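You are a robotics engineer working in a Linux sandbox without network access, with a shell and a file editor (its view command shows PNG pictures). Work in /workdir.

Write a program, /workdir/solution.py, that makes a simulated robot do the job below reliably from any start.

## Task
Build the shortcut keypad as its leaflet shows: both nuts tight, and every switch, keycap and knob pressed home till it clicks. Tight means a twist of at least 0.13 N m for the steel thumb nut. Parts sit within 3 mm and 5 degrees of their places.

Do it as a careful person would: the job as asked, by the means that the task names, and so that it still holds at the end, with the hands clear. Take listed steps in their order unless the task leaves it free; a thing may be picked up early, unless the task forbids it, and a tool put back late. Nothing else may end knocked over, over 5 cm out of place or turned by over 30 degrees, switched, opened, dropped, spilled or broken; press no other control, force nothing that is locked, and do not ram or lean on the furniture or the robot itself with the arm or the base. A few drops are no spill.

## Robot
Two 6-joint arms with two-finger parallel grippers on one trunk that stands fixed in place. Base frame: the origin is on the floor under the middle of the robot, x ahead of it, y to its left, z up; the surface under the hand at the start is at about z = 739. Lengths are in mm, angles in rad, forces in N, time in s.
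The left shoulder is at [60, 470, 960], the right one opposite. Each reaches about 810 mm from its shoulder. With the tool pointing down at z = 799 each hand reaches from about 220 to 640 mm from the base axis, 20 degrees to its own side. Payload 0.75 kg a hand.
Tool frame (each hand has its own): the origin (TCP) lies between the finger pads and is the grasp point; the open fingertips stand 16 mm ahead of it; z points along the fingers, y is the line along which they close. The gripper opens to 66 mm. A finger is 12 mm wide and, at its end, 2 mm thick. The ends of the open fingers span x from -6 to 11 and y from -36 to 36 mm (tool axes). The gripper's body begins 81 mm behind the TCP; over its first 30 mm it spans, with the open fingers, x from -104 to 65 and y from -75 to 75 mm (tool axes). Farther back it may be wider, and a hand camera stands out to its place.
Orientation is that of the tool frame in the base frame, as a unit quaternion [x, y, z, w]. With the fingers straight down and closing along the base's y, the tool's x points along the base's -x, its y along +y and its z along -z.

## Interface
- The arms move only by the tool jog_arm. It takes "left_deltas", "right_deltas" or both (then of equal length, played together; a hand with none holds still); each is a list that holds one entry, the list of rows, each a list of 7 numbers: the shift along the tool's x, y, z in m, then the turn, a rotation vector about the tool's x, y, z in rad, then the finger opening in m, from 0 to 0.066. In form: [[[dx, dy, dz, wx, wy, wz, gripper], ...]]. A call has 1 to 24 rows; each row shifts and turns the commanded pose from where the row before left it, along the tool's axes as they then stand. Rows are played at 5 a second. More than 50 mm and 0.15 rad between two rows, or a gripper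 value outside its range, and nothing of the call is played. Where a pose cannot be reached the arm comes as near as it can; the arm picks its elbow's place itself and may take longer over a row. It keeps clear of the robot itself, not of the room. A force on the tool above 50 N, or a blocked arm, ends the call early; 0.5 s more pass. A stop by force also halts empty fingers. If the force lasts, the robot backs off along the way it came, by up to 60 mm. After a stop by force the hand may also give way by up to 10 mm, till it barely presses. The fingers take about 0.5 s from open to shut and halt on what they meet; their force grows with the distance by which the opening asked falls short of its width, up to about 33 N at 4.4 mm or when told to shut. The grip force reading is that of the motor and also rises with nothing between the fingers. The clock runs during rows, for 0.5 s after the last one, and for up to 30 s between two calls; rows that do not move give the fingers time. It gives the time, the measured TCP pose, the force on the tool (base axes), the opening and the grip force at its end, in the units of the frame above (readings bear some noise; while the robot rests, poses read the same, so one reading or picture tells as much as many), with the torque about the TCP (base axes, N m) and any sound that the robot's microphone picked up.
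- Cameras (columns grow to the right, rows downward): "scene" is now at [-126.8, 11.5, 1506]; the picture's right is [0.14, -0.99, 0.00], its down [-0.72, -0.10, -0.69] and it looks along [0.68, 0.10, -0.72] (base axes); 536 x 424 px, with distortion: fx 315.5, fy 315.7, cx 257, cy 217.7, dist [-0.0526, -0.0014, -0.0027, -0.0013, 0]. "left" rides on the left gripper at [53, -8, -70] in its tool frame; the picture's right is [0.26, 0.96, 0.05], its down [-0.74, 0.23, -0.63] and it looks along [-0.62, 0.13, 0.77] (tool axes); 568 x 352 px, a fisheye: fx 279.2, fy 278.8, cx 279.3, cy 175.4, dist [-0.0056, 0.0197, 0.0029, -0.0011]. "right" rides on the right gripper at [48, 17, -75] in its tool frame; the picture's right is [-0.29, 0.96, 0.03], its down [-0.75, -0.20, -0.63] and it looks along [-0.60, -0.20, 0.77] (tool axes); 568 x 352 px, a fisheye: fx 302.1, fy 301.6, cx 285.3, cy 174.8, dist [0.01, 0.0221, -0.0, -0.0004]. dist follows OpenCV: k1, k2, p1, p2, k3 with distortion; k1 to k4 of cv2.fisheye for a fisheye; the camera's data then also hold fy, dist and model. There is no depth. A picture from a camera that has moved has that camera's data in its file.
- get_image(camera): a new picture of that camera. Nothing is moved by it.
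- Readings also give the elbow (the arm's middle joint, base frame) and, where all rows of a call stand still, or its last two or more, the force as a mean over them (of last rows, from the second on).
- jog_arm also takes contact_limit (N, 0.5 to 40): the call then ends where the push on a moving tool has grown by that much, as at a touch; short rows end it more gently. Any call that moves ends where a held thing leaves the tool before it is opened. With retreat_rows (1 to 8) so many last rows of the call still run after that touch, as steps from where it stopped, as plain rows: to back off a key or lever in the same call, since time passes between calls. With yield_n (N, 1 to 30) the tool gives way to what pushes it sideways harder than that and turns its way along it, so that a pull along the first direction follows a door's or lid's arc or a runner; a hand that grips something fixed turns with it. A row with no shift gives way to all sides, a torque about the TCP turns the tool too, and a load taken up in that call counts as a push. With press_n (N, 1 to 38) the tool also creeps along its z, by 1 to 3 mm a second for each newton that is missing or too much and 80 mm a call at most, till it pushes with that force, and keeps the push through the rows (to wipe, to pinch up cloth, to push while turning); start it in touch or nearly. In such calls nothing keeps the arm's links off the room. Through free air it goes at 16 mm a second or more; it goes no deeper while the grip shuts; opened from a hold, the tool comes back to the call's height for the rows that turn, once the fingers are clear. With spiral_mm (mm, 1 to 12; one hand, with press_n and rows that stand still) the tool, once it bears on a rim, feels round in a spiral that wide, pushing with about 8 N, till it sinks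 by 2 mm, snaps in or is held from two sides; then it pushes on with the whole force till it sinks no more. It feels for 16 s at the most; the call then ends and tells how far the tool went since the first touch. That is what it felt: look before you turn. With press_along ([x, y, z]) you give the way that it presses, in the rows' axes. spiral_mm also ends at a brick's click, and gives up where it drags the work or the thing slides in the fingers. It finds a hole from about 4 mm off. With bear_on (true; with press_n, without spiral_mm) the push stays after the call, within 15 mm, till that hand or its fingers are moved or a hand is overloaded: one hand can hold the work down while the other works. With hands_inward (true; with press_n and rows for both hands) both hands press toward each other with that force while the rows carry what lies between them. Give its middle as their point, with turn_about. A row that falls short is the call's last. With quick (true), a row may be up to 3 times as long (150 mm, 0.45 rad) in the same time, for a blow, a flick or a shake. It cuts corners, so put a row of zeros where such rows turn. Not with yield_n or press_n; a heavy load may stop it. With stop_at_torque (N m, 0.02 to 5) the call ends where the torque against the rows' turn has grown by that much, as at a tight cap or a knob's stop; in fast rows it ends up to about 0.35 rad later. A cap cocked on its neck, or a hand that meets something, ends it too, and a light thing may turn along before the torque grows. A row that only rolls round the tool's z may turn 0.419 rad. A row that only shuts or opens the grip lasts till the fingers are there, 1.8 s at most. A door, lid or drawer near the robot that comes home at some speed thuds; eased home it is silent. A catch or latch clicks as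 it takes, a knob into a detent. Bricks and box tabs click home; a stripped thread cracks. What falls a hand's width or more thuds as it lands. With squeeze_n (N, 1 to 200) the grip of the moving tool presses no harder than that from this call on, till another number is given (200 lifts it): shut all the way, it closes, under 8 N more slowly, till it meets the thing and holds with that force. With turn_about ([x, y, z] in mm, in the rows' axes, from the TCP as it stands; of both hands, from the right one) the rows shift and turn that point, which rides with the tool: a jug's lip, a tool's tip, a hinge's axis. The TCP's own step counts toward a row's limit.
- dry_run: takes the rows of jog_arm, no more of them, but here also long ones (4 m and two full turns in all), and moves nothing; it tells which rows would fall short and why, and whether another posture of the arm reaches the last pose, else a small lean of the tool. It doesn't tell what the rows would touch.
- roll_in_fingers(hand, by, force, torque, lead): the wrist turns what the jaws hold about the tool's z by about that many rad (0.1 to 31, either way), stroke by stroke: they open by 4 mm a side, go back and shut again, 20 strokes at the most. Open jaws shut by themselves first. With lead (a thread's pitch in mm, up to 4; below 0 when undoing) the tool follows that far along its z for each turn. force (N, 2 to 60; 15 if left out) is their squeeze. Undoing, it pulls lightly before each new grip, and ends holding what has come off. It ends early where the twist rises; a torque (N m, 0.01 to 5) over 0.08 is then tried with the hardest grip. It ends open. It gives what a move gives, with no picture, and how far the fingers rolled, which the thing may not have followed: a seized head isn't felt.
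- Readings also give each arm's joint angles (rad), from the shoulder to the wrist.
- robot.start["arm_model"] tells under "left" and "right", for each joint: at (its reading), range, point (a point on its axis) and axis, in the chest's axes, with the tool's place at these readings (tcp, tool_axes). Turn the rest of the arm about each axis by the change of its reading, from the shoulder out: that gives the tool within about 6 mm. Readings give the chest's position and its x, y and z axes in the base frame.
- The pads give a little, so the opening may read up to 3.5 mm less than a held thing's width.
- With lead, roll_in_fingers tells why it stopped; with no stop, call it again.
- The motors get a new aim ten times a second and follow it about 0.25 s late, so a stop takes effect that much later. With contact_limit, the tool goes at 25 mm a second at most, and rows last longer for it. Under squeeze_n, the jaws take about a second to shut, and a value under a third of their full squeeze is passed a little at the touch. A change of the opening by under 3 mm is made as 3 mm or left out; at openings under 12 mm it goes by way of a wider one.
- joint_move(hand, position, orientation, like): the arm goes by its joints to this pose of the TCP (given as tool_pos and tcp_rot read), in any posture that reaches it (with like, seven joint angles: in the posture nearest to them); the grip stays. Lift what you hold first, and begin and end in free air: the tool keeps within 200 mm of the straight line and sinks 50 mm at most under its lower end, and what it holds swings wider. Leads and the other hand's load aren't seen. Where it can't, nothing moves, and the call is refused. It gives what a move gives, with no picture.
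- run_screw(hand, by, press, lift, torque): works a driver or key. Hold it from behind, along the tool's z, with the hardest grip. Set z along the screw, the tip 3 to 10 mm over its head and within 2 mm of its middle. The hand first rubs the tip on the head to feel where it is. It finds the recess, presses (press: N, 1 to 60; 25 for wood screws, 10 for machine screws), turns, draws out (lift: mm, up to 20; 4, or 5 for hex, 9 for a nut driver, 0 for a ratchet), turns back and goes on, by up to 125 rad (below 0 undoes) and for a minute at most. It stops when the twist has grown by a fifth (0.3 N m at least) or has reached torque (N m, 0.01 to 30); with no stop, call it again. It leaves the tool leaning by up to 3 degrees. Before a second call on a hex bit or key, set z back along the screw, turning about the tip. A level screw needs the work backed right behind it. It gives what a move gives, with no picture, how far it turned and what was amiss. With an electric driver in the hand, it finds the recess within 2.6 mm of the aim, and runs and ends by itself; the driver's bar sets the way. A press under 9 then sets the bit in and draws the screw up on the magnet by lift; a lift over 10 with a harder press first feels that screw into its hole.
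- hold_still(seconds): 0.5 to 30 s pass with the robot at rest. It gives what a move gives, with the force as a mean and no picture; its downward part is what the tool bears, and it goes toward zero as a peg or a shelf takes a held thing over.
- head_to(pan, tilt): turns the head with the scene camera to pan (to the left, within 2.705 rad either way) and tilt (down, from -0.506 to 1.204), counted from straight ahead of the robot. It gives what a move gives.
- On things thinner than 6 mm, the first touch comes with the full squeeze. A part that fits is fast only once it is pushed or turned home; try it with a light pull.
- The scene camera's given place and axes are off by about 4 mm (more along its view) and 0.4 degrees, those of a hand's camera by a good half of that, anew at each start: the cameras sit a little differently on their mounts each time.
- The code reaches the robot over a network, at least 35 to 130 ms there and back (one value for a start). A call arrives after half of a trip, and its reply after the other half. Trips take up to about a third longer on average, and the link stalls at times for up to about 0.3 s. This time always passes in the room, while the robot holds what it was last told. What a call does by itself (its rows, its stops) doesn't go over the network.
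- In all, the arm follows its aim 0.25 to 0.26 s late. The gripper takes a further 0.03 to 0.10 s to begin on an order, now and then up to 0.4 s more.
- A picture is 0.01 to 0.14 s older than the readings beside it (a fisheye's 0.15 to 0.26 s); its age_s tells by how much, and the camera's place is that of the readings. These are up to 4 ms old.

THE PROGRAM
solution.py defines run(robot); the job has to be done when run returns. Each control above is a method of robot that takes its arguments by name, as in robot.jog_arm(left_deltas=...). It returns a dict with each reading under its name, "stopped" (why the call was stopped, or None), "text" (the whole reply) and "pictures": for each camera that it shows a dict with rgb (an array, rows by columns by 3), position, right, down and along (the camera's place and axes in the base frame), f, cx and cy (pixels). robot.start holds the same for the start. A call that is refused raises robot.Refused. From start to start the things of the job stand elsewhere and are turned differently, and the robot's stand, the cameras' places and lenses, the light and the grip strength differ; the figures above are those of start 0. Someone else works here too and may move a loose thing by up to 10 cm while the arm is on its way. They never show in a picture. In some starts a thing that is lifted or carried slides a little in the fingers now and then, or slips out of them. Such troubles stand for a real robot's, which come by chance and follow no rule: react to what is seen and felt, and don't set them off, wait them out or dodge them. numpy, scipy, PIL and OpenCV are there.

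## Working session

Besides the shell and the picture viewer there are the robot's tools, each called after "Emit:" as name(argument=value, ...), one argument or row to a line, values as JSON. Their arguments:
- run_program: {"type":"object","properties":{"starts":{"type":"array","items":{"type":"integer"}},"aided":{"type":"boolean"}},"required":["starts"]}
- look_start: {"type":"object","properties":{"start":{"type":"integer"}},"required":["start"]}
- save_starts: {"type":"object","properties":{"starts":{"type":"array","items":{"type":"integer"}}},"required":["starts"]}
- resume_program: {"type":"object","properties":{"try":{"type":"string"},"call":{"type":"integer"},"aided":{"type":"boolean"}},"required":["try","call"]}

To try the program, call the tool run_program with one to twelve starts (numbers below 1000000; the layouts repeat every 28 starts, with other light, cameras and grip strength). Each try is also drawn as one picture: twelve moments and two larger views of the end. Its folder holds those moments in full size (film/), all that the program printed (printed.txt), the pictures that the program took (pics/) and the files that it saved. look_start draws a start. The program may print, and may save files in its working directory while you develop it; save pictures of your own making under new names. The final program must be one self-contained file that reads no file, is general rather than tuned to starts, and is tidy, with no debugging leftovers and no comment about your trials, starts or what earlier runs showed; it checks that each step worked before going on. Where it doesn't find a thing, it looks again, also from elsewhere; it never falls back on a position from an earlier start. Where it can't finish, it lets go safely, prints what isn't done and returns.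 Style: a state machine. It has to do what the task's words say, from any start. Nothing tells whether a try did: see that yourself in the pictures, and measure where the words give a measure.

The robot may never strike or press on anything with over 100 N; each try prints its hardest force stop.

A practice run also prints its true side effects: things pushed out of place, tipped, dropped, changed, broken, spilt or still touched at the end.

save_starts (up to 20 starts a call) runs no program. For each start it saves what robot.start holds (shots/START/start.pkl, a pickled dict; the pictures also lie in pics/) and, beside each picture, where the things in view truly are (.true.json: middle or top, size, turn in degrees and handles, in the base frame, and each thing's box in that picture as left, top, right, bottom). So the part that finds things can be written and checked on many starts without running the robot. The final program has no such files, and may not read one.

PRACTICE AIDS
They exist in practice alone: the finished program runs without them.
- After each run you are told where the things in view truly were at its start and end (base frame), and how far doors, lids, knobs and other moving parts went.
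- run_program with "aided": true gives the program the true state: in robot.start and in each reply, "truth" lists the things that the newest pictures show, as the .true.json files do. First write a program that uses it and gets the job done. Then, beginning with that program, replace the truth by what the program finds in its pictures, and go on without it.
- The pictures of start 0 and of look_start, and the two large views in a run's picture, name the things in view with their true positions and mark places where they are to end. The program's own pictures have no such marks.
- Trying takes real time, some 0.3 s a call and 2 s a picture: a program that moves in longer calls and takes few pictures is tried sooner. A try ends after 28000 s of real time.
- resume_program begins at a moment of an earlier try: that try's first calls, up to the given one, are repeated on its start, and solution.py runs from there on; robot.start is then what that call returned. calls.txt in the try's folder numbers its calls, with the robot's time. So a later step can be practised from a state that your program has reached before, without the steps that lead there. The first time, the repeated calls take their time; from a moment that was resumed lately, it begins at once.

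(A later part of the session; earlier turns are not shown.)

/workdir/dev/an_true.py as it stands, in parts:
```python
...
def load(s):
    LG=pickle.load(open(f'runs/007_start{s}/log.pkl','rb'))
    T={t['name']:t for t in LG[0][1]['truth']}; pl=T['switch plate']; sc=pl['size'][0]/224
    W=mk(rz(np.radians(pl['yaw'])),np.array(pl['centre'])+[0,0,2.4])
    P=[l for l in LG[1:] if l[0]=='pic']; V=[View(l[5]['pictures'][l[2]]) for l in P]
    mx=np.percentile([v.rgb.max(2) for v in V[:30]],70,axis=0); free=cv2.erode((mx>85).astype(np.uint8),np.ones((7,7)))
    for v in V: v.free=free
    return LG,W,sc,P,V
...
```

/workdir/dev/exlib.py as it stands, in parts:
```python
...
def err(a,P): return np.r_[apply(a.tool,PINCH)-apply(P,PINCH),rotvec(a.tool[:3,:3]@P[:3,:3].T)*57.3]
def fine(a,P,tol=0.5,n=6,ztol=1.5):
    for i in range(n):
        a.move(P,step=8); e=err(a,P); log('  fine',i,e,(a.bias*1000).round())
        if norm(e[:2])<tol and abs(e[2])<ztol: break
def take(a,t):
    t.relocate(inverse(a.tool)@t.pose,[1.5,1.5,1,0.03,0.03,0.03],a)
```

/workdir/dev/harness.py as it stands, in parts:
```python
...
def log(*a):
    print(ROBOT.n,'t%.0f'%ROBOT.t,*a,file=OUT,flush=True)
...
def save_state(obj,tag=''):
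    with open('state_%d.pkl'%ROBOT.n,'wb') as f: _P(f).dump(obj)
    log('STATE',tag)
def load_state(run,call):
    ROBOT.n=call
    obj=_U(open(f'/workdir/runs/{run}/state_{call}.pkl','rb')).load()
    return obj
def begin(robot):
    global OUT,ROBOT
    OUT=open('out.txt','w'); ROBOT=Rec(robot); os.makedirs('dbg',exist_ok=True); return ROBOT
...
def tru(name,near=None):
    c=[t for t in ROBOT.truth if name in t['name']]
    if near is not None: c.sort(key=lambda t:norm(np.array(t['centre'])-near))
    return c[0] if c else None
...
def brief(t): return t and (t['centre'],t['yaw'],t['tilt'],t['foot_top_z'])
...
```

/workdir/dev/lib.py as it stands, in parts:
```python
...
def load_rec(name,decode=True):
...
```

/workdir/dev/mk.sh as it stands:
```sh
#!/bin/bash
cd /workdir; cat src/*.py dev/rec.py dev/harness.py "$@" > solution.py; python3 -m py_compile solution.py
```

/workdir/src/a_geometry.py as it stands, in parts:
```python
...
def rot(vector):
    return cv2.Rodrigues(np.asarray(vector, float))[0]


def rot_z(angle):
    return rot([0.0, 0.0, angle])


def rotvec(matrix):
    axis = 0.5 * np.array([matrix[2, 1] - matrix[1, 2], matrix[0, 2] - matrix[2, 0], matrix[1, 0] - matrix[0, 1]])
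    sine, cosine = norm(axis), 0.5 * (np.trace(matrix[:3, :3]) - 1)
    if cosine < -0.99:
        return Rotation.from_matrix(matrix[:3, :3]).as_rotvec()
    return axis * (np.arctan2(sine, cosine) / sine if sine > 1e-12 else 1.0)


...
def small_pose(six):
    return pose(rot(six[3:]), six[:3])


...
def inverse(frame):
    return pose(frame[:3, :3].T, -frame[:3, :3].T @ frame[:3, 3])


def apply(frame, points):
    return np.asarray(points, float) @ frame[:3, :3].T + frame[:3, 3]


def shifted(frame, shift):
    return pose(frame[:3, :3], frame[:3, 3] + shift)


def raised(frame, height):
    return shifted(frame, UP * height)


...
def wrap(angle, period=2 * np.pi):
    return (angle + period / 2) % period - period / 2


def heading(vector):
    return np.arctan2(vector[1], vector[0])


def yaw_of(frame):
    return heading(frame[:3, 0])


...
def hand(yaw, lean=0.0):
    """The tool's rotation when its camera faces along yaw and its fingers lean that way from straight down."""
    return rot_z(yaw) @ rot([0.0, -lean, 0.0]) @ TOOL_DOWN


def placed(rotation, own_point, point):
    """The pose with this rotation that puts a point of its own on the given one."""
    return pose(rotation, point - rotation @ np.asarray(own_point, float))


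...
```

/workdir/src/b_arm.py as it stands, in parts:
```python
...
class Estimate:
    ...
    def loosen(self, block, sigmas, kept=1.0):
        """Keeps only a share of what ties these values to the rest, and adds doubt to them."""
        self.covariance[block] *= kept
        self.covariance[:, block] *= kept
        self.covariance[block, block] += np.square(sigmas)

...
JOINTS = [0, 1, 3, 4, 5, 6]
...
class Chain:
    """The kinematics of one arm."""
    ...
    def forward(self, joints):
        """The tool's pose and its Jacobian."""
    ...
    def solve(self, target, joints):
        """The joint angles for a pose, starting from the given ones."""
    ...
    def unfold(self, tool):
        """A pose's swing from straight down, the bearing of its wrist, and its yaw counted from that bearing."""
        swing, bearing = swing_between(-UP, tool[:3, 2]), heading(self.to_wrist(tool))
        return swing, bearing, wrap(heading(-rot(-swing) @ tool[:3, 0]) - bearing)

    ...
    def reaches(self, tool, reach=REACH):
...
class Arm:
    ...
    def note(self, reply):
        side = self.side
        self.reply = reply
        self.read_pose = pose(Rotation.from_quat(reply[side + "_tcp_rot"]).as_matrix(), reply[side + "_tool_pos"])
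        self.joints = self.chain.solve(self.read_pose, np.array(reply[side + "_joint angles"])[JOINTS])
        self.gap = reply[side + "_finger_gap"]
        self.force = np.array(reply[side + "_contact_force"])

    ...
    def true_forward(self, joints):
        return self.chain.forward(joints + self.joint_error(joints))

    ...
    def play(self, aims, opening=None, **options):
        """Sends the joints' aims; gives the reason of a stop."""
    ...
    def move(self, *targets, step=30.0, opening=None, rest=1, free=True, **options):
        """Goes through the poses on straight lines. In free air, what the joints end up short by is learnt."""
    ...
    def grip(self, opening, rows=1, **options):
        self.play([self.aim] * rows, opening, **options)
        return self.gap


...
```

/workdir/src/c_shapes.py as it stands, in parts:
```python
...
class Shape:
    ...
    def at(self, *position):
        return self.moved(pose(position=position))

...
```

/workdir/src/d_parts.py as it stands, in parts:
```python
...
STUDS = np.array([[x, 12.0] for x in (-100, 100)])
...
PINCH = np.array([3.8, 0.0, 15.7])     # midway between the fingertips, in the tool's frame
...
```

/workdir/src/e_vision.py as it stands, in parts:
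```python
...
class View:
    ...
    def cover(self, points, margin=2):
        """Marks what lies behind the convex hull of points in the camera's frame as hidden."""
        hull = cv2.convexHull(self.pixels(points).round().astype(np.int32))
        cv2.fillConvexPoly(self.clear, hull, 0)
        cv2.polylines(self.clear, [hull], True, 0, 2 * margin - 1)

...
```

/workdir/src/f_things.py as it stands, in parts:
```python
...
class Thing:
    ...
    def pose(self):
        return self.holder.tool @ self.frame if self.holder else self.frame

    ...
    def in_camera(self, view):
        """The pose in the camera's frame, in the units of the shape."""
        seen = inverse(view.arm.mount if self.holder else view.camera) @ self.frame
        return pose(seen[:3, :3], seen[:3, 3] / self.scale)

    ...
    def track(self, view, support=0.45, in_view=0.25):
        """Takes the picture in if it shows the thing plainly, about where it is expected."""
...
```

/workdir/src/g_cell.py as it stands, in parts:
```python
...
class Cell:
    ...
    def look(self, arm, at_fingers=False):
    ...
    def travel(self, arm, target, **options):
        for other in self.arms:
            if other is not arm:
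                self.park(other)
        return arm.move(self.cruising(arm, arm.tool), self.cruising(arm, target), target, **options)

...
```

```bash
cd /workdir && cat > tmp/t.py <<'E'
exec(open('/workdir/dev/off.py').read())
rec=load_rec('017_start23',False); D=pickle.load(open('runs/017_start23/D.pkl','rb'))
st=load_rec('016_start23',False)[0][2]
ch=Chain(st['arm_model']['left'],np.round(st['chest position']))
J=[r for n,kw,r in rec if n=='jog_arm'][-len(D):]; K=[kw for n,kw,r in rec if n=='jog_arm'][-len(D):]
q0=np.array(J[0]['left_joint angles'])[JOINTS]; P0=ch.forward(D[0][1])[0]
R=rot_z(heading(P0[:3,3]-ch.shoulder)); C=P0.copy(); qp=D[0][1]
for i,((t,a,q),r,kw) in enumerate(list(zip(D,J,K))[1:]):
    for row in kw['left_deltas'][0]: C=C@small_pose(np.r_[np.array(row[:3])*1e3,row[3:6]])
    qc=a.copy()
    for _ in range(3):
        T,Jm=ch.forward(qc); qc=qc+np.linalg.solve(Jm,np.r_[C[:3,3]-T[:3,3],rotvec(C[:3,:3]@T[:3,:3].T)])
    Q=(np.array(r['left_joint angles'])[JOINTS]-q0)*1e3
    if i>17: print('%-9s'%t,' '.join('%4.1f'%x for x in (qc-qp)[[1,2,4]]*1e3),'|',' '.join('%3.0f'%x for x in Q[[1,2,4]]),'| %5.1f %5.2f |'%((R.T@r['left_contact_force'])[0],(R.T@r['left_torque'])[1]),C[:3,3],'%.1f'%r['t'])
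    qp=qc
E
python3 tmp/t.py
```

```text
ramp4 2   -0.1  0.2  1.9 |   0  -2   0 | -11.9 -0.20 | [462.1   54.69 814.21] 79.3
ramp4 4   -0.1  0.2  1.9 |   0  -2   2 |  -2.5 -0.01 | [461.81  55.   814.17] 80.1
ramp4 6    0.2 -0.4  2.2 |   0  -2   2 |  -2.4 -0.09 | [461.51  55.2  814.14] 80.9
ramp4 8   -0.1  0.1  2.0 |   2  -2   0 |  14.5  0.20 | [461.22  55.51 814.1 ] 81.7
ramp4 10  -0.3  0.2  2.0 |   0  -2   0 |  -0.6 -0.24 | [460.93  55.82 814.16] 82.4
ramp4 12   0.2 -0.4  2.2 |   0  -2   0 |   0.2 -0.21 | [460.63  56.03 814.14] 83.2
ramp4 8   -0.1  0.1 -4.0 |   0  -2   0 |  -0.2 -0.19 | [461.22  55.52 814.2 ] 84.0
ramp4 4   -0.1  0.2 -4.2 |   0  -2   4 | -11.0 -0.19 | [461.81  55.01 814.26] 84.7
ramp4 2    0.1 -0.2 -1.9 |   0  -4  -1 |   6.3  0.16 | [462.1   54.71 814.3 ] 85.5
ramp4 0    0.1 -0.2 -1.9 |   0  -4  -1 |  -3.1 -0.04 | [462.39  54.4  814.34] 86.3
ramp4 -2  -0.2  0.5 -2.3 |   0  -4  -1 |  -2.8 -0.03 | [462.69  54.2  814.37] 87.1
ramp4 -4   0.1 -0.2 -1.9 |   0  -4  -1 | -12.9 -0.21 | [462.98  53.89 814.42] 87.9
ramp4 0    0.1 -0.2  4.1 |   0  -4   0 |  -2.6 -0.03 | [462.39  54.4  814.34] 88.6
ramp3 2   -0.4  0.9 -0.5 |   0  -4   0 |  -2.8 -0.04 | [462.09  54.21 814.36] 89.4
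ramp3 4    0.2 -0.4  0.2 |   0  -6  -1 |   9.1  0.20 | [461.88  53.92 814.4 ] 90.2
ramp3 6    0.2 -0.4  0.2 |   0  -6  -3 |   5.7  0.15 | [461.67  53.62 814.43] 91.0
ramp3 8   -0.1  0.1 -0.0 |   0  -6  -3 |   3.3  0.11 | [461.37  53.33 814.46] 91.7
ramp3 10  -0.1  0.2 -0.1 |   2  -6  -5 |  11.3  0.19 | [461.16  53.14 814.49] 92.5
ramp3 12  -0.1  0.3 -0.2 |   0  -4  -1 |  -2.8 -0.20 | [460.86  52.84 814.52] 93.3
ramp3 8    0.2 -0.5  0.3 |   2  -4  -3 |  10.2  0.18 | [461.37  53.33 814.46] 94.1
ramp3 4   -0.1  0.2 -0.1 |   0  -4  -5 |   1.4  0.04 | [461.88  53.92 814.39] 94.8
ramp3 2   -0.2  0.4 -0.2 |   2  -4  -3 |  11.0  0.18 | [462.09  54.21 814.36] 95.6
ramp3 0    0.4 -0.9  0.5 |   2  -4  -3 |  10.5  0.19 | [462.39  54.4  814.34] 96.4
ramp3 -2  -0.3  0.6 -0.4 |   2  -2 -10 |  11.0  0.14 | [462.6  54.7 814.3] 97.3
ramp3 -4   0.1 -0.3  0.2 |   0   0  -7 |  -2.9 -0.24 | [462.9   54.99 814.27] 98.1
ramp3 0    0.2 -0.4  0.3 |   0   0  -7 |  -0.4 -0.11 | [462.39  54.4  814.33] 98.8
ramp0 2   -0.0  0.1 -0.2 |   0  -2  -7 |   1.4 -0.06 | [461.57  53.61 814.32] 99.6
ramp0 4    0.1 -0.1  0.1 |   0  -2  -7 |   1.8 -0.11 | [460.76  52.83 814.31] 100.4
ramp0 6   -0.3  0.7 -0.4 |   0   0  -3 |  -6.5 -0.18 | [459.84  52.04 814.29] 101.2
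ramp0 8   -0.0  0.1 -0.2 |   0  -2  -1 | -12.0 -0.18 | [459.01  51.26 814.27] 101.9
ramp0 10   0.1 -0.1  0.1 |   0  -2   0 | -11.2 -0.19 | [458.19  50.48 814.26] 102.7
ramp0 12   0.3 -0.6  0.3 |   0  -2   0 |  -9.6 -0.18 | [457.36  49.6  814.26] 103.5
ramp0 8   -0.3  0.6 -0.3 |   0  -4   0 |  -4.9 -0.07 | [459.02  51.25 814.27] 104.2
ramp0 4    0.4 -0.9  0.6 |   0  -2   0 | -10.0 -0.18 | [460.76  52.82 814.31] 105.0
ramp0 2   -0.1  0.1 -0.1 |   0  -2   0 | -10.7 -0.17 | [461.58  53.6  814.32] 105.9
ramp0 0    0.1 -0.2  0.2 |   2  -4  -8 |  13.4  0.18 | [462.4   54.39 814.33] 106.7
ramp0 -2  -0.4  0.7 -0.4 |   2  -4  -8 |  13.4  0.18 | [463.22  55.28 814.34] 107.5
ramp0 -4   0.2 -0.0 -0.1 |   0  -2  -8 |   3.2 -0.26 | [464.04  56.06 814.25] 108.3
ramp0 0   -0.1 -0.1  0.2 |   2  -2  -7 |   9.5 -0.05 | [462.41  54.48 814.32] 109.0
ramp2 2   -0.0  2.2 -0.3 |   2  -4  -7 |  12.2  0.16 | [461.93  54.82 813.67] 109.8
ramp2 4   -0.1  2.0  0.2 |   2  -2  -7 |  12.6  0.16 | [461.55  55.26 813.11] 110.6
ramp2 6    0.3  1.5  0.2 |   2  -2  -8 |  12.0  0.20 | [461.16  55.59 812.46] 111.4
ramp2 8   -0.1  2.1  0.0 |   2   0  -7 |   7.3 -0.18 | [460.78  56.04 811.9 ] 112.2
ramp2 10  -0.3  2.7 -0.5 |   2   1  -7 |  11.6  0.09 | [460.29  56.48 811.24] 112.9
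ramp2 12   0.2  1.4  0.5 |   2   3  -7 |  11.9  0.18 | [459.91  56.82 810.69] 113.7
ramp2 8    0.1 -4.1 -0.0 |   2   3  -7 |  10.6  0.04 | [460.78  56.04 811.89] 114.5
ramp2 4   -0.2 -3.6 -0.2 |   0   5   0 | -11.0 -0.21 | [461.55  55.26 813.1 ] 115.3
ramp2 2    0.1 -2.0 -0.2 |   0   1   0 |  -1.5  0.17 | [461.93  54.81 813.66] 116.0
ramp2 0    0.1 -2.3  0.3 |   0   3   0 |  -6.7  0.12 | [462.42  54.48 814.31] 116.8
ramp2 -2   0.1 -2.0 -0.2 |   0   0   0 | -11.7 -0.17 | [462.8   54.03 814.88] 117.6
ramp2 -4  -0.0 -2.1  0.1 |   0  -2  -1 |  -3.5  0.17 | [463.18  53.6  815.54] 118.3
ramp2 0   -0.0  4.0  0.0 |   0  -2  -5 |   4.4  0.20 | [462.42  54.47 814.31] 119.1
```

```bash
cd /workdir && cat > dev/ex9.py <<'E'
def run(robot):
    robot=begin(robot); c=load_state('016_start23',26)
    for a in c.arms: a.note(robot.start)
    a=c.arms[0]; k=c.keypad
    def show(tag):
        r=a.reply; R=rot_z(heading(P0[:3,3]-a.chain.shoulder))
        log('%-6s'%tag,' '.join('%3.0f'%x for x in (np.array(r['left_joint angles'])[JOINTS]-q0)*1e3),'|',' '.join('%4.1f'%x for x in R.T@(a.read_pose[:3,3]-P0[:3,3])),'|',' '.join('%3.0f'%x for x in R.T@a.force),'|',' '.join('%3.0f'%x for x in R.T@r['left_torque']*100))
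    def raw(tag,rows,**o):
        a.note(robot.jog_arm(left_deltas=[[[*(np.array(x[:3])/1e3).tolist(),*(np.array(x[3:])/1e3).tolist(),0.066] for x in rows]],**o)); show(tag)
    Z=[0]*6; E=np.eye(6)
    P=placed(hand(-0.8),PINCH,k.at(-36,16,60)[:3,3])
    c.travel(a,P); fine(a,P,0.1,2); a.play([a.joints+a.bias]); P0=a.read_pose; q0=np.array(a.reply['left_joint angles'])[JOINTS]
    for i in range(12): raw('x%+d'%(-1)**i,[E[0]*.5*(-1)**i,Z,Z])
    for i in range(8): raw('y%+d'%(-1)**i,[E[1]*.5*(-1)**i,Z,Z])
    for A in (3,6,9,12,15,-3,-6,-9,-12,-15,4,6,8,10,12):
        d=E[0]*0.2*A+E[4]*A; raw('p%d'%A,[d,Z,Z,Z,-d,Z,Z])
    for A in (3,6,9,12,-3,-6,-9,-12):
        d=-E[1]*0.2*A+E[3]*A; raw('r%d'%A,[d,Z,Z,Z,-d,Z,Z])
E
dev/mk.sh dev/exlib.py dev/ex9.py
```

```text
(no output)
```

Emit:
resume_program(
  try="016_start23",
  call=26,
)

```text
start 23: the program ran to its end; ended at 127 s after 47 calls; force stops 0; side effects: none; picture: runs/019_start23/film.png
truly, at the start (base frame, mm): keypad base middle [439.0, 34.0, 740.0], turned -96.0 degrees; keypad circuit board middle [286.0, 196.0, 745.0], turned -91.0 degrees; switch plate middle [274.0, -90.0, 738.0], turned 86.0 degrees; steel thumb nut middle [465.0, -176.0, 730.0], turned 103.0 degrees; steel thumb nut middle [337.0, 6.0, 730.0], turned -118.0 degrees; orange key switch middle [344.0, 145.0, 734.0], turned -85.0 degrees; yellow key switch middle [565.0, 349.0, 734.0], turned -6.0 degrees; green key switch middle [507.0, -1.0, 734.0], turned 175.0 degrees; red key switch middle [518.0, 255.0, 734.0], turned -116.0 degrees; blue key switch middle [467.0, 182.0, 734.0], turned -90.0 degrees; white key switch middle [530.0, 328.0, 734.0], turned -31.0 degrees; pink keycap middle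 [394.0, -108.0, 730.0], turned 105.0 degrees; orange keycap middle [597.0, -216.0, 730.0], turned -142.0 degrees; yellow keycap middle [352.0, -275.0, 730.0], turned 172.0 degrees; green keycap middle [552.0, -283.0, 730.0], turned -28.0 degrees; red keycap middle [373.0, 38.0, 730.0], turned -64.0 degrees
truly, at the end (base frame, mm): keypad base middle [439.0, 34.0, 740.0], turned -96.0 degrees; keypad circuit board middle [286.0, 196.0, 745.0], turned -91.0 degrees; switch plate middle [274.0, -90.0, 738.0], turned 86.0 degrees; steel thumb nut middle [465.0, -176.0, 730.0], turned 103.0 degrees; steel thumb nut middle [337.0, 6.0, 730.0], turned -118.0 degrees; pink key switch middle [520.0, 59.0, 734.0], turned 24.0 degrees; orange key switch middle [344.0, 145.0, 734.0], turned -85.0 degrees; green key switch middle [507.0, -1.0, 734.0], turned 175.0 degrees; blue key switch middle [467.0, 182.0, 734.0], turned -90.0 degrees; pink keycap middle [394.0, -108.0, 730.0], turned 105.0 degrees; yellow keycap middle [352.0, -275.0, 730.0], turned 172.0 degrees; red keycap middle [373.0, 38.0, 730.0], turned -64.0 degrees; blue keycap middle [232.0, 90.0, 730.0], turned 92.0 degrees; white keycap middle [517.0, 104.0, 730.0], turned 66.0 degrees; black knob middle [364.0, -38.0, 733.0], turned 119.0 degrees; black knob middle [503.0, 172.0, 733.0], turned -58.0 degrees
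```

```bash
cd /workdir && cut -d' ' -f3- runs/019_start23/out.txt
```

```text
  fine 0 [ 1.1  -0.1  -1.03  0.04  0.02  0.13] [  0. -19.   7.   6. -10.  -1.]
  fine 1 [ 1.77 -1.33  1.12 -0.35 -0.3  -0.24] [  1. -20.  11.   5.  -7.   3.]
x+1      0   0   0   0   0   0 |  0.0  0.0  0.0 |   2   0  -2 |   7 -20   1
x-1      0   0   0   0   0   0 |  0.0  0.0  0.0 |   3   0  -1 |  11 -19   3
x+1      0   0   0   0   0   0 |  0.0  0.0  0.0 |   4   1  -2 |   9 -20  -2
x-1      0   0   0   0   0   0 |  0.0  0.0  0.0 |   2   0  -2 |   7 -20  -1
x+1      0   0   0   0   0   0 |  0.0  0.0  0.0 |   2   1  -2 |   8 -22  -1
x-1      0   0   0   0   0   0 |  0.0  0.0  0.0 |   2   0  -2 |   8 -22  -1
x+1      0   0   0   0   0   0 |  0.0  0.0  0.0 |   3   1  -2 |   7 -19   1
x-1      0   0   0   0   0   0 |  0.0  0.0  0.0 |   2  -0  -2 |   7 -21   0
x+1      0   0   0   0   0   0 |  0.0  0.0  0.0 |   3  -0  -2 |   3 -17  -2
x-1      0   0   0   0   0   0 |  0.0  0.0  0.0 |   2  -0  -1 |   7 -18   0
x+1      0   0   0   0   0   0 |  0.0  0.0  0.0 |   3   0  -1 |   9 -17   1
x-1      0   0   0   0   0   0 |  0.0  0.0  0.0 |   3   1  -2 |   7 -15   0
y+1      0   0   0   0   2   0 | -0.4 -0.1  0.0 |   3  -0  -2 |   5 -17   1
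y-1      0   0   0   0   2   0 | -0.4 -0.1  0.0 |   2   1  -2 |   9 -21   3
y+1      0   0   0   0   2   0 | -0.4 -0.1  0.0 |   3  -0  -3 |   7 -23   4
y-1      0   0   0   0   2   0 | -0.4 -0.1  0.0 |   3   1  -3 |   4 -19   2
y+1      0   0   0   0   2   0 | -0.4 -0.1  0.0 |   2   0  -3 |   5 -20   2
y-1      0   0   0   0   2   0 | -0.4 -0.1  0.0 |   3   1  -2 |   6 -17  -2
y+1      0   0   0   0   2   0 | -0.4 -0.1  0.0 |   2  -0  -2 |   7 -18   0
y-1      0   0   0   0   2   0 | -0.4 -0.1  0.0 |   3   0  -2 |   4 -19   0
p3       0   0   0   0   2   0 | -0.4 -0.1  0.0 |   2  -0  -2 |   9  -6  -1
p6       0  -2   0   0  11   0 | -2.3 -0.2  0.2 | -10  -1  -1 |  -4   3  -3
p9       0   0   0   0   6   0 | -1.2  0.2  0.0 |   4  -0  -2 |  -2  10  -1
p12      0  -2   0  -2  13   0 | -2.3  0.2  0.4 | -10  -1  -2 |   0  -4   0
p15      0  -2   0   0   9   0 | -1.6 -0.2  0.5 |  -3  -0  -1 |   2  19  -3
p-3      0  -2   0   0   9   0 | -1.6 -0.2  0.5 |  -3   0  -1 |   9  24   0
p-6      0   0  -1   0   4   0 | -0.4 -0.1  0.5 |  -2  -1  -2 |   6 -18   1
p-9      0  -2   0   0   7   0 | -1.3 -0.0  0.4 |  -9  -0  -1 |  -4 -21   3
p-12     0   0  -1   0  -5   0 |  1.5  0.1  0.7 |   8   0  -2 |  -4 -17   0
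p-15     0   0  -1   0  -3   0 |  1.0  0.2  0.7 |  12   1  -2 | -10 -10   2
p4       0   0  -1  -2   2   0 |  0.1  0.2  0.6 |   4   0  -1 |  -4 -11   2
p6       0   0  -1  -2   4   0 | -0.3  0.3  0.5 |   9  -0  -1 |  -0  16  -4
p8       0   0  -1  -2   9   0 | -1.3  0.1  0.5 |   0   0  -1 |   3  21  -3
p10      0  -2  -1   0  13   0 | -1.7 -0.2  0.8 |  -4   1  -0 |   3  19   0
p12      0   0  -8   0   6   0 |  1.3 -0.0  2.8 |  13   0  -0 |  -5  20   1
r3       0   0  -8   0   6   0 |  1.3 -0.0  2.6 |  13   1  -1 |   0  21  -5
r6       0  -2   0   2   7   0 | -0.9 -0.5  0.8 | -10  -0  -2 |  -3 -19   3
r9       0   0  -1  -2   6   2 | -0.3 -0.3  0.6 |  -1   1  -2 |  -5  -9  -1
r12      0  -2  -1   4   4   2 | -0.1 -1.0  0.8 |  -3  -0  -2 |  -3 -18   3
r-3      0   0  -3  -2   4   2 |  0.3 -0.1  1.0 |  12   0  -1 |  -5  20   2
r-6      0   0  -1  -2   2   2 |  0.0 -0.3  0.3 |   9   1  -1 |  -7   1  -1
r-9      0   0   0  -3   2   2 | -0.4 -0.0  0.3 |  -0  -0  -2 |   3 -17   3
r-12     0  -2   0  -5   6   2 | -1.3  0.5  0.2 | -10   0  -2 |   7 -19   0
```

```bash
cd /workdir
cat >> dev/exlib.py <<'E'
KP=np.array([43,265,227,78,37,10.4])
def aligned(a,own,xy,yawerr=0):
    # joints (waist, wrist pitch, roll) that put own point over xy
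    T,J=a.true_forward(a.joints); p=apply(T,own); Jp=J[:3]+np.cross(J[3:].T,p-T[:3,3]).T
    d=np.zeros(6); d[[0,4,5]]=np.linalg.solve(np.vstack([Jp[:2],J[5]])[:,[0,4,5]],np.r_[xy-p[:2],yawerr]); return a.joints+d,Jp,J
def raster(a,own,xy,edge,push,amp,span,yawerr=0,roll=0,n=2,**o):
    q,Jp,J=aligned(a,own,xy,yawerr); c=q+a.bias; c[1]=a.joints[1]+edge
    c=c-Jp[2]*push/1000/KP
    aims=[]; N=22//n
    for i in range(N):
        d=np.zeros(6); d[4]=amp*(-1)**i; d[0]=span*(2*i/(N-1)-1); d[5]=-d[0]*J[5,0]/J[5,5]+roll*(2*i/(N-1)-1)
        aims+=[c+d]*n
    a.play(aims+[c,c],**o)
E
cat > dev/ex8.py <<'E'
def run(robot):
    robot=begin(robot); c=load_state('016_start23',26)
    for a in c.arms: a.note(robot.start)
    a=c.arms[0]; b=c.circuit_board; k=c.keypad
    G=lambda:placed(b.pose[:3,:3]@hand(-np.pi/2),PINCH,b.at(-36,16,3.0)[:3,3])
    log(a.chain.reaches(G()),a.chain.unfold(G()))
    c.travel(a,raised(G(),30),opening=30); b.track(c.look(a))
    fine(a,raised(G(),7),0.8); b.track(c.look(a))
    a.move(raised(G(),2),step=3); log('down',err(a,G()),a.force)
    fine(a,G(),1.0,ztol=0.7)
    a.grip(0); log('gap',a.gap,err(a,G())); take(a,b); b.track(c.look(a))
    a.move(raised(a.tool,40),step=10); b.loosen([.5,.5,.5,.02,.02,.01]); b.track(c.look(a)); log(brief(tru('board')),a.force)
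    S=lambda:k.at(*STUDS[0],18)@pose(rot([0,-0.025,0]))@pose(position=-np.r_[STUDS[0],0]*k.scale)@inverse(b.frame)
    def see():
        v=c.look(a); b.loosen([.1,.1,.1,.003,.003,.001]); b.track(v,0.4,0.15); v.cover(apply(b.in_camera(v),b.shape.points)); k.track(v,0.4,0.08)
    c.travel(a,shifted(S(),k.pose[:3,:3]@[0,-35,30])); see()
    def holes(): return np.array([apply(inverse(k.pose),b.at(*s)[:3,3])-np.r_[s,18]*k.scale for s in STUDS]).ravel()
    a.move(raised(S(),28),step=15); log(holes()); see(); log(holes())
    a.move(raised(S(),20),step=4); log(holes()); see(); log(holes())
    a.move(raised(S(),15),step=4); log(holes()); see(); log(holes()); save_state(c,'pcb over')
    edge=(a.aim-a.joints)[1]; own=apply(b.frame,np.r_[STUDS[0],0]*k.scale)
    a.move(raised(S(),10),step=2,free=False); log(holes(),edge)
    for i in range(5):
        if holes()[2]<9.5: break
        raster(a,own,k.at(*STUDS[0])[:2,3],edge,1.5,0.014,0.006*(-1)**i,wrap(yaw_of(k.pose)-yaw_of(b.pose)))
        log('r',i,holes(),a.force); k.loosen([.3,.3,0,0,0,.003]); b.loosen([.2,.2,.2,.01,.01,.003]); see(); log(holes(),brief(tru('board')),brief(tru('base')))
    save_state(c,'first')
    for i in range(4):
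        if holes()[5]<9.5: break
        raster(a,own,k.at(*STUDS[0])[:2,3],edge,1.5,0.008,0.0,wrap(yaw_of(k.pose)-yaw_of(b.pose)),0.03*(-1)**i)
        log('s',i,holes(),a.force); k.loosen([.3,.3,0,0,0,.003]); b.loosen([.2,.2,.2,.01,.01,.003]); see(); log(holes(),brief(tru('board')),brief(tru('base')))
    save_state(c,'second')
E
dev/mk.sh dev/exlib.py dev/ex8.py
```

```text
(no output)
```

Emit:
resume_program(
  try="016_start23",
  call=26,
  aided=true,
)

```text
start 23: the program ran to its end; ended at 104 s after 33 calls; force stops 0; side effects: kp board is still touched; picture: runs/020_start23/film.png
truly, at the start (base frame, mm): keypad base middle [439.0, 34.0, 740.0], turned -96.0 degrees; keypad circuit board middle [286.0, 196.0, 745.0], turned -91.0 degrees; switch plate middle [274.0, -90.0, 738.0], turned 86.0 degrees; steel thumb nut middle [465.0, -176.0, 730.0], turned 103.0 degrees; steel thumb nut middle [337.0, 6.0, 730.0], turned -118.0 degrees; orange key switch middle [344.0, 145.0, 734.0], turned -85.0 degrees; yellow key switch middle [565.0, 349.0, 734.0], turned -6.0 degrees; green key switch middle [507.0, -1.0, 734.0], turned 175.0 degrees; red key switch middle [518.0, 255.0, 734.0], turned -116.0 degrees; blue key switch middle [467.0, 182.0, 734.0], turned -90.0 degrees; white key switch middle [530.0, 328.0, 734.0], turned -31.0 degrees; pink keycap middle [394.0, -108.0, 730.0], turned 105.0 degrees; orange keycap middle [597.0, -216.0, 730.0], turned -142.0 degrees; yellow keycap middle [352.0, -275.0, 730.0], turned 172.0 degrees; green keycap middle [552.0, -283.0, 730.0], turned -28.0 degrees; red keycap middle [373.0, 38.0, 730.0], turned -64.0 degrees
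truly, at the end (base frame, mm): keypad base middle [439.0, 32.0, 740.0], turned -96.0 degrees; keypad circuit board middle [439.0, 33.0, 757.0], turned -96.0 degrees; switch plate middle [274.0, -90.0, 738.0], turned 86.0 degrees; steel thumb nut middle [465.0, -176.0, 730.0], turned 103.0 degrees; pink key switch middle [520.0, 59.0, 734.0], turned 24.0 degrees; orange key switch middle [344.0, 145.0, 734.0], turned -85.0 degrees; green key switch middle [507.0, -1.0, 734.0], turned 175.0 degrees; blue key switch middle [467.0, 182.0, 734.0], turned -90.0 degrees; pink keycap middle [394.0, -108.0, 730.0], turned 105.0 degrees; yellow keycap middle [352.0, -275.0, 730.0], turned 172.0 degrees; red keycap middle [373.0, 38.0, 730.0], turned -64.0 degrees; blue keycap middle [232.0, 90.0, 730.0], turned 92.0 degrees; white keycap middle [517.0, 104.0, 730.0], turned 66.0 degrees; black knob middle [364.0, -38.0, 733.0], turned 119.0 degrees; black knob middle [503.0, 172.0, 733.0], turned -58.0 degrees; keypad leaflet middle [649.0, 78.0, 866.0], turned -90.0 degrees
```

```bash
cd /workdir && cut -c1-190 runs/020_start23/out.txt; python3 dev/show.py 020_start23 3 1.0 36-56
```

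```text
26 t0 True (array([-0.01,  0.01,  0.  ]), np.float64(-0.7922902523720071), np.float64(-2.3525249072287844))
29 t60    fit board s0.73 v0.76 m1.6 [ 0.59 -0.22  0.35  0.03 -0.19  0.04]
30 t62   fine 0 [ 0.04  0.65  0.88  0.11 -0.35 -0.41] [ 1. -6.  2.  9.  2. -2.]
31 t62    fit board s0.67 v0.75 m0.8 [ 0.03  0.   -0.06 -0.02 -0.12  0.  ]
32 t63 down [-0.61  1.12  1.2   0.1  -0.05 -0.11] [-4.1  3.5  3.1]
33 t64   fine 0 [-0.86  1.86  0.22  0.2   0.07  0.  ] [ 2. -4. -5. 14.  4. -4.]
34 t65   fine 1 [-1.23 -1.37 -0.16 -0.15  0.2   0.22] [-1. -5. -4.  7.  4. -4.]
35 t66   fine 2 [ 1.82  0.21 -0.    0.1  -0.17  0.13] [ 1. -7. -1. 13.  3. -8.]
36 t67   fine 3 [ 0.96 -2.31  3.28 -0.35 -0.18  0.13] [-0. -0.  2. 10. -1. -9.]
37 t68   fine 4 [ 0.31 -0.07 -1.41  0.07 -0.02 -0.46] [-0. -5.  3. 11.  1. -4.]
38 t70   fine 5 [ 0.76 -0.48  2.18 -0.38 -0.03  0.47] [ 2.  1.  3.  5.  0. -2.]
39 t70 gap 9.4 [-0.26 -0.36  2.18 -0.39  0.21  0.58]
40 t70    fit board s0.46 v0.65 m0.9 [-0.18  1.41 -0.11 -0.14 -0.38 -0.02]
42 t73    fit board s0.66 v0.61 m2.7 [ 0.69 -1.04 -0.04 -1.29 -0.75  0.61]
42 t73 ([285.0, 197.0, 784.0], -90.0, 2, [771.0, 796.0]) [-0.5  0.3 -6.8]
44 t76    fit board s0.28 v0.61 m0.8 [-0.07 -0.   -0.08 -0.12  0.13 -0.02]
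44 t76    fit base s0.75 v0.25 m3.0 [ 1.75 -0.62  0.27 -0.01 -0.24 -0.09]
45 t78 [ 0.41 -1.99 26.76  0.36 -1.35 30.79]
46 t78    fit board s0.25 v0.60 m1.8 [-0.1  -0.22  0.25  0.24  0.23  0.02]
46 t78    fit base s0.60 v0.35 m1.1 [-0.15 -0.12 -0.07  0.   -0.05 -0.11]
46 t78 [ 0.98 -2.42 26.72  0.92 -1.22 31.18]
47 t79 [ 0.92  1.33 20.52  0.86  1.93 25.25]
48 t79    fit board s0.27 v0.61 m1.3 [-0.13 -0.   -0.08 -0.29  0.35 -0.04]
48 t79    fit base s0.59 v0.31 m0.7 [ 0.05  0.03 -0.07  0.01 -0.06 -0.04]
48 t79 [ 0.93  1.13 20.49  0.86  1.77 25.63]
49 t81 [-1.43 -1.27 12.83 -1.5  -1.18 17.67]
50 t81    fit board s0.33 v0.61 m1.4 [-0.21 -0.02 -0.09 -0.35  0.32 -0.07]
50 t81    fit base s0.57 v0.32 m1.7 [ 0.05 -0.29 -0.05  0.   -0.04 -0.03]
50 t81 [-1.06 -1.56 12.23 -1.14 -1.24 17.72]
50 t81 STATE pcb over
51 t82 [ 1.74  1.65 12.19  1.62  1.21 18.78] 0.006719633657061075
52 t88 r 0 [ 1.56 -1.76 10.65  1.5  -1.65 15.41] [-10.8   9.7   1.7]
53 t88    fit board s0.28 v0.62 m4.5 [-0.73 -0.57  0.2   0.43 -0.38 -0.82]
53 t88    fit base s0.59 v0.32 m0.9 [-0.    0.17 -0.05  0.01 -0.1  -0.05]
53 t88 [ 1.71 -2.22 10.51  1.64 -1.96 15.58] ([435.0, 32.0, 764.0], -98.0, 0, [754.0, 774.0]) ([439.0, 34.0, 740.0], -96.0, 0, [725.0, 754.0])
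54 t93 r 1 [-1.18  0.14 10.47 -1.23  0.01 15.06] [-5.4  4.7  3.1]
55 t93    fit board s0.63 v0.61 m4.8 [-0.82 -0.91 -0.03 -0.17  0.52 -1.1 ]
55 t93    fit base s0.59 v0.29 m0.3 [ 0.03 -0.   -0.03  0.01 -0.03 -0.02]
55 t93 [-1.35  1.05 10.76 -1.43 -2.81 14.29] ([438.0, 34.0, 764.0], -98.0, 0, [754.0, 774.0]) ([439.0, 34.0, 740.0], -96.0, 0, [725.0, 754.0])
56 t98 r 2 [-0.76 -0.75  7.74 -0.8  -0.82 11.42] [-2.9  3.6  2.6]
57 t98    fit board s0.63 v0.61 m1.2 [-0.02  0.08 -0.2  -0.2   0.61  0.07]
57 t98    fit base s0.31 v0.25 m2.2 [ 0.04 -0.41  0.1   0.02 -0.03 -0.37]
57 t98 [-0.41 -0.99  8.31 -0.42 -0.88 10.46] ([438.0, 33.0, 761.0], -96.0, 0, [750.0, 772.0]) ([438.0, 33.0, 740.0], -96.0, 0, [725.0, 754.0])
57 t98 STATE first
58 t104 s 0 [-0.44 -0.63  5.28 -0.45  0.92  7.33] [-2.3  3.5  0.7]
59 t104    fit board s0.65 v0.61 m1.3 [ 0.14 -0.14 -0.34 -0.05  0.25 -0.15]
59 t104    fit base s0.37 v0.22 m1.0 [-0.09  0.44 -0.01 -0.    0.01  0.07]
59 t104 [-0.07 -0.74  5.16 -0.08  0.49  6.86] ([439.0, 33.0, 757.0], -96.0, 0, [747.0, 768.0]) ([439.0, 32.0, 740.0], -96.0, 0, [725.0, 754.0])
59 t104 STATE second
[40, 42, 44, 46, 48, 50, 53, 55]
```

View /workdir/tmp/m.png

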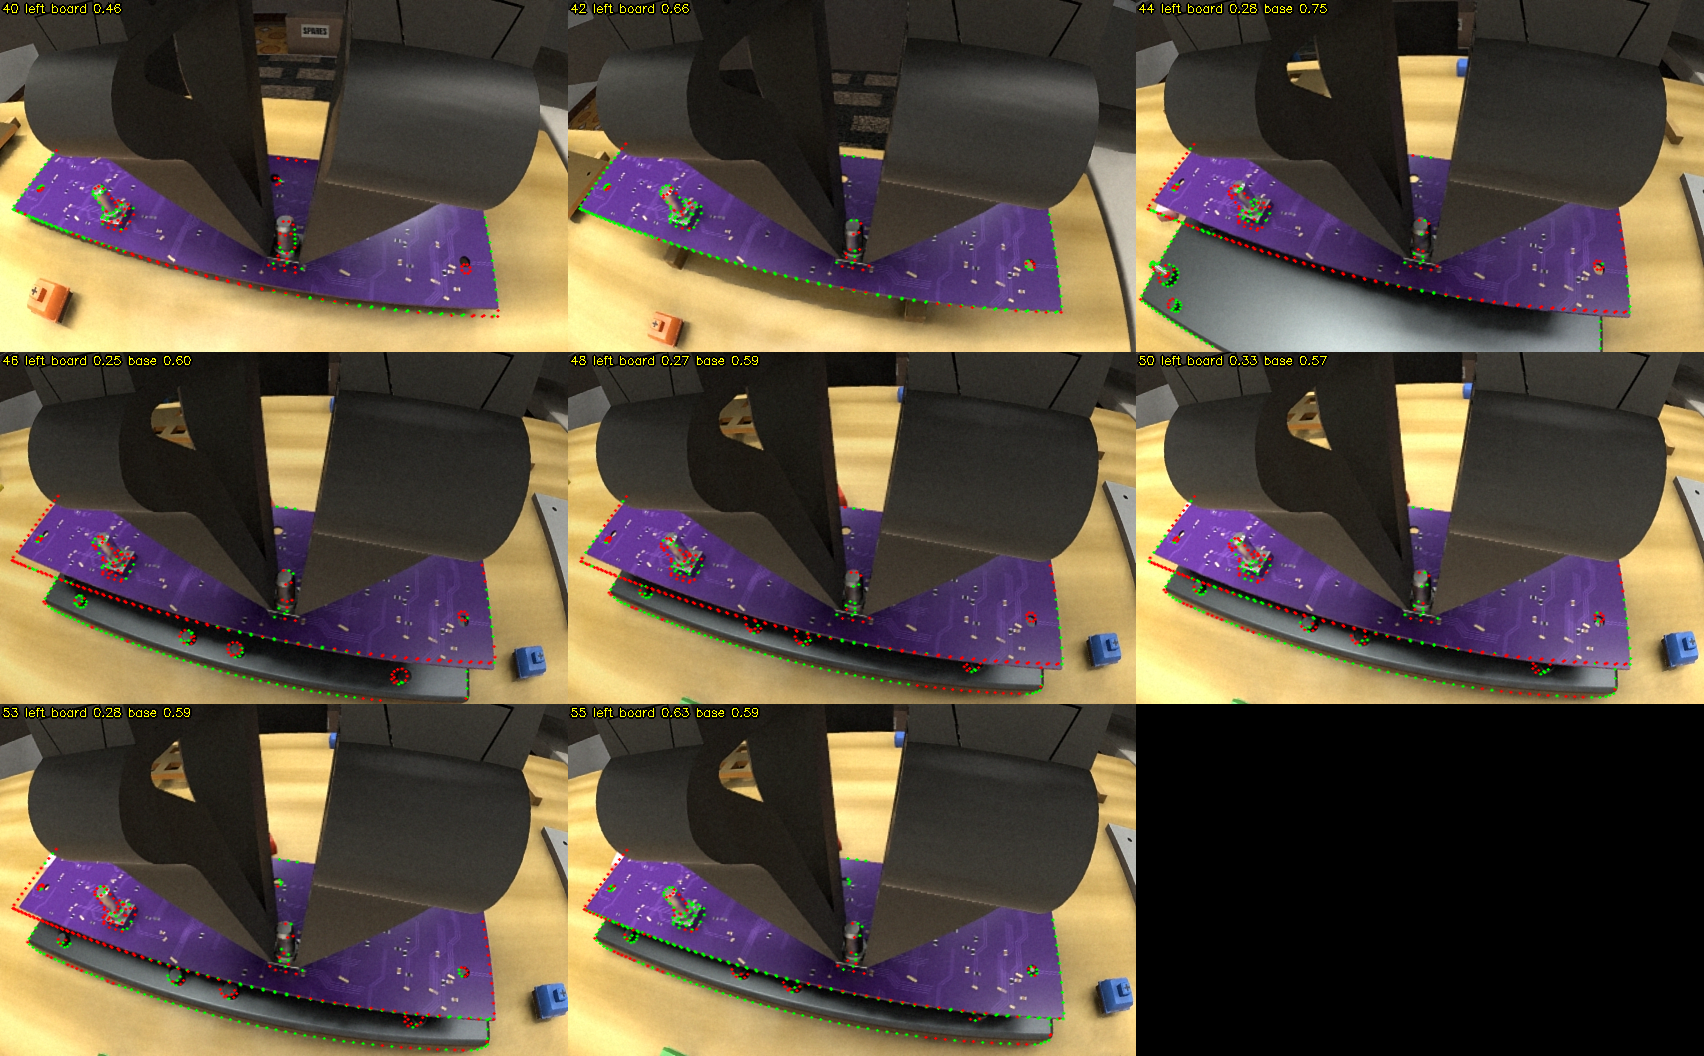

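```bash
cd /workdir && cat > dev/ex9.py <<'E'
def run(robot):
    robot=begin(robot); c=load_state('016_start23',26)
    for a in c.arms: a.note(robot.start)
    a=c.arms[0]; k=c.keypad
    def raw(rows,**o):
        a.note(robot.jog_arm(left_deltas=[[[*(np.array(x[:3])/1e3).tolist(),*(np.array(x[3:])/1e3).tolist(),0.066] for x in rows]],**o))
        r=a.reply; R=rot_z(heading(P0[:3,3]-a.chain.shoulder)); p=R.T@(a.read_pose[:3,3]-P0[:3,3])
        return '%4.1f,%4.1f,%3.0f,%3.0f'%(p[0],p[1],(R.T@a.force)[0],(R.T@r['left_torque'])[1]*100)
    Z=[0]*6; E=np.eye(6)
    for be in (0,-0.8):
        P=pose(hand(be),[60+560*np.cos(be),470+560*np.sin(be),850])
        c.travel(a,P); a.play([a.joints+a.bias]); P0=a.read_pose
        for s in (0.8,1.5,3,8):
            log(be,'y',s,' |'.join(raw([E[1]*s*(-1)**i,Z,Z]) for i in range(8)))
        log(be,'wz',' |'.join(raw([E[5]*30*(-1)**i,Z,Z]) for i in range(8)))
        log(be,'z',' |'.join(raw([E[2]*2*(-1)**i,Z,Z]) for i in range(8)))
E
dev/mk.sh dev/exlib.py dev/ex9.py
```

```text
(no output)
```

Emit:
resume_program(
  try="016_start23",
  call=26,
)

```text
start 23: the program ran to its end; ended at 176 s after 100 calls; force stops 0; side effects: none; picture: runs/021_start23/film.png
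truly, at the start (base frame, mm): keypad base middle [439.0, 34.0, 740.0], turned -96.0 degrees; keypad circuit board middle [286.0, 196.0, 745.0], turned -91.0 degrees; switch plate middle [274.0, -90.0, 738.0], turned 86.0 degrees; steel thumb nut middle [465.0, -176.0, 730.0], turned 103.0 degrees; steel thumb nut middle [337.0, 6.0, 730.0], turned -118.0 degrees; orange key switch middle [344.0, 145.0, 734.0], turned -85.0 degrees; yellow key switch middle [565.0, 349.0, 734.0], turned -6.0 degrees; green key switch middle [507.0, -1.0, 734.0], turned 175.0 degrees; red key switch middle [518.0, 255.0, 734.0], turned -116.0 degrees; blue key switch middle [467.0, 182.0, 734.0], turned -90.0 degrees; white key switch middle [530.0, 328.0, 734.0], turned -31.0 degrees; pink keycap middle [394.0, -108.0, 730.0], turned 105.0 degrees; orange keycap middle [597.0, -216.0, 730.0], turned -142.0 degrees; yellow keycap middle [352.0, -275.0, 730.0], turned 172.0 degrees; green keycap middle [552.0, -283.0, 730.0], turned -28.0 degrees; red keycap middle [373.0, 38.0, 730.0], turned -64.0 degrees
truly, at the end (base frame, mm): keypad base middle [439.0, 34.0, 740.0], turned -96.0 degrees; keypad circuit board middle [286.0, 196.0, 745.0], turned -91.0 degrees; switch plate middle [274.0, -90.0, 738.0], turned 86.0 degrees; steel thumb nut middle [465.0, -176.0, 730.0], turned 103.0 degrees; steel thumb nut middle [337.0, 6.0, 730.0], turned -118.0 degrees; pink key switch middle [520.0, 59.0, 734.0], turned 24.0 degrees; orange key switch middle [344.0, 145.0, 734.0], turned -85.0 degrees; green key switch middle [507.0, -1.0, 734.0], turned 175.0 degrees; blue key switch middle [467.0, 182.0, 734.0], turned -90.0 degrees; pink keycap middle [394.0, -108.0, 730.0], turned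 105.0 degrees; yellow keycap middle [352.0, -275.0, 730.0], turned 172.0 degrees; red keycap middle [373.0, 38.0, 730.0], turned -64.0 degrees; blue keycap middle [232.0, 90.0, 730.0], turned 92.0 degrees; white keycap middle [517.0, 104.0, 730.0], turned 66.0 degrees; black knob middle [364.0, -38.0, 733.0], turned 119.0 degrees; black knob middle [503.0, 172.0, 733.0], turned -58.0 degrees
```

```bash
cd /workdir && cut -d' ' -f3- runs/021_start23/out.txt
```

```text
0 y 0.8 -0.2,-0.0,-12,-21 |-0.1,-0.0, -7, -9 |-0.1,-0.0,-11,-17 |-0.1,-0.0, -7,-13 |-0.1,-0.0, -9,-18 |-0.1,-0.0, -8,-11 |-0.1,-0.0, -7,-13 |-0.1,-0.0, -8,-13
0 y 1.5 -0.1,-0.0, -9,-17 |-0.1,-0.0, -8,-13 |-0.1,-0.0,-10,-13 |-0.1,-0.0, -8,-11 |-0.1,-0.0,-10,-17 |-0.1,-0.0, -7, -8 |-0.1,-0.0,-11,-15 |-0.4,-0.0,-10,-23
0 y 3 -0.3, 1.1,-10,-11 | 0.4, 1.0, -6,  0 | 0.5, 1.1,  1,  9 | 0.4, 1.0,-10,-10 | 0.5, 1.1, -0,  6 | 0.6, 1.0,  6, 18 | 0.6, 1.1,  2, 20 | 0.5, 1.0,-11,-14
0 y 8  0.5, 5.6, -6,  1 | 1.0, 0.2,-14,-22 | 1.2, 5.3,  2, 15 | 1.3, 0.1, -6, -3 | 1.0, 5.4, -2, -6 | 0.9, 0.8, -8, -7 | 1.1, 5.0, -0,  4 | 0.9, 0.9, -8, -5
0 wz  0.9, 0.4, -8, -1 | 2.2,-0.2, 13, 17 | 0.8,-0.5, -9,-17 | 1.9,-0.4, 10,  9 | 1.4,-0.2,  2,  4 | 1.5, 0.1,  1, 19 | 1.9,-0.3,  5, 16 | 1.6,-0.4, -2,-14
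0 z  1.5,-0.4, -5,  4 | 1.2,-0.4,-11,-22 | 1.4,-0.4,  0, 20 | 1.3,-0.4, -9,-20 | 1.4,-0.4, -2, 14 | 1.3,-0.4, -8,-22 | 1.4,-0.4, -2, 15 | 1.3,-0.4, -8,-20
-0.8 y 0.8  0.1, 0.0,  9, 16 |-0.7, 0.1, 15, 20 |-0.5, 0.2, 14, 16 |-0.5, 0.2, 15, 23 |-0.5, 0.2, 14, 22 |-0.4, 0.1, 15, 19 |-0.9, 0.1,  7,  4 |-0.9, 0.1,  5, -4
-0.8 y 1.5 -0.8, 0.0, 15, 18 |-0.9, 0.1,  4, -3 |-0.9, 0.1,  2, -9 |-0.9, 0.1,  5, -2 |-0.9, 0.1,  2, -9 |-0.9, 0.1,  6, -2 |-0.9, 0.1,  2, -4 |-0.9, 0.1,  6,  0
-0.8 y 3 -0.8, 1.6, 11,  7 |-0.8, 1.6,  8,  3 |-0.8, 1.6, 14, 16 |-0.9, 1.5,  7,  4 |-0.8, 1.6, 13, 13 |-0.9, 1.5,  7,  1 |-0.8, 1.6, 14, 14 |-0.9, 1.5,  7,  4
-0.8 y 8 -1.0, 5.9, 13,  8 |-1.1, 1.2,  5,-12 |-0.9, 6.1,  1,-13 |-1.0, 1.2,  3, -4 |-1.3, 6.5,  6, -1 |-1.1, 1.7,  9,  8 |-1.1, 5.8, 13, 12 |-1.0, 2.0, 14, 11
-0.8 wz -2.3, 1.5,  2, 10 |-2.8, 1.1,-11,-21 |-2.7, 1.1, -8,  8 |-1.7, 1.2,  3, 19 |-0.9, 1.2, 11, 15 |-1.0, 1.0, 11, 13 |-1.3, 1.0, -8,-21 |-1.3, 0.7,  1,  3
-0.8 z  0.1, 0.7, 13, 19 |-0.0, 0.7,  5,-13 |-0.0, 0.7,  8,  3 |-0.4, 0.8,  2,-20 |-0.2, 0.7, 11, 15 |-0.2, 0.8,  7,-14 |-0.2, 0.7, 11, 21 |-0.3, 0.7,  6,-18
```

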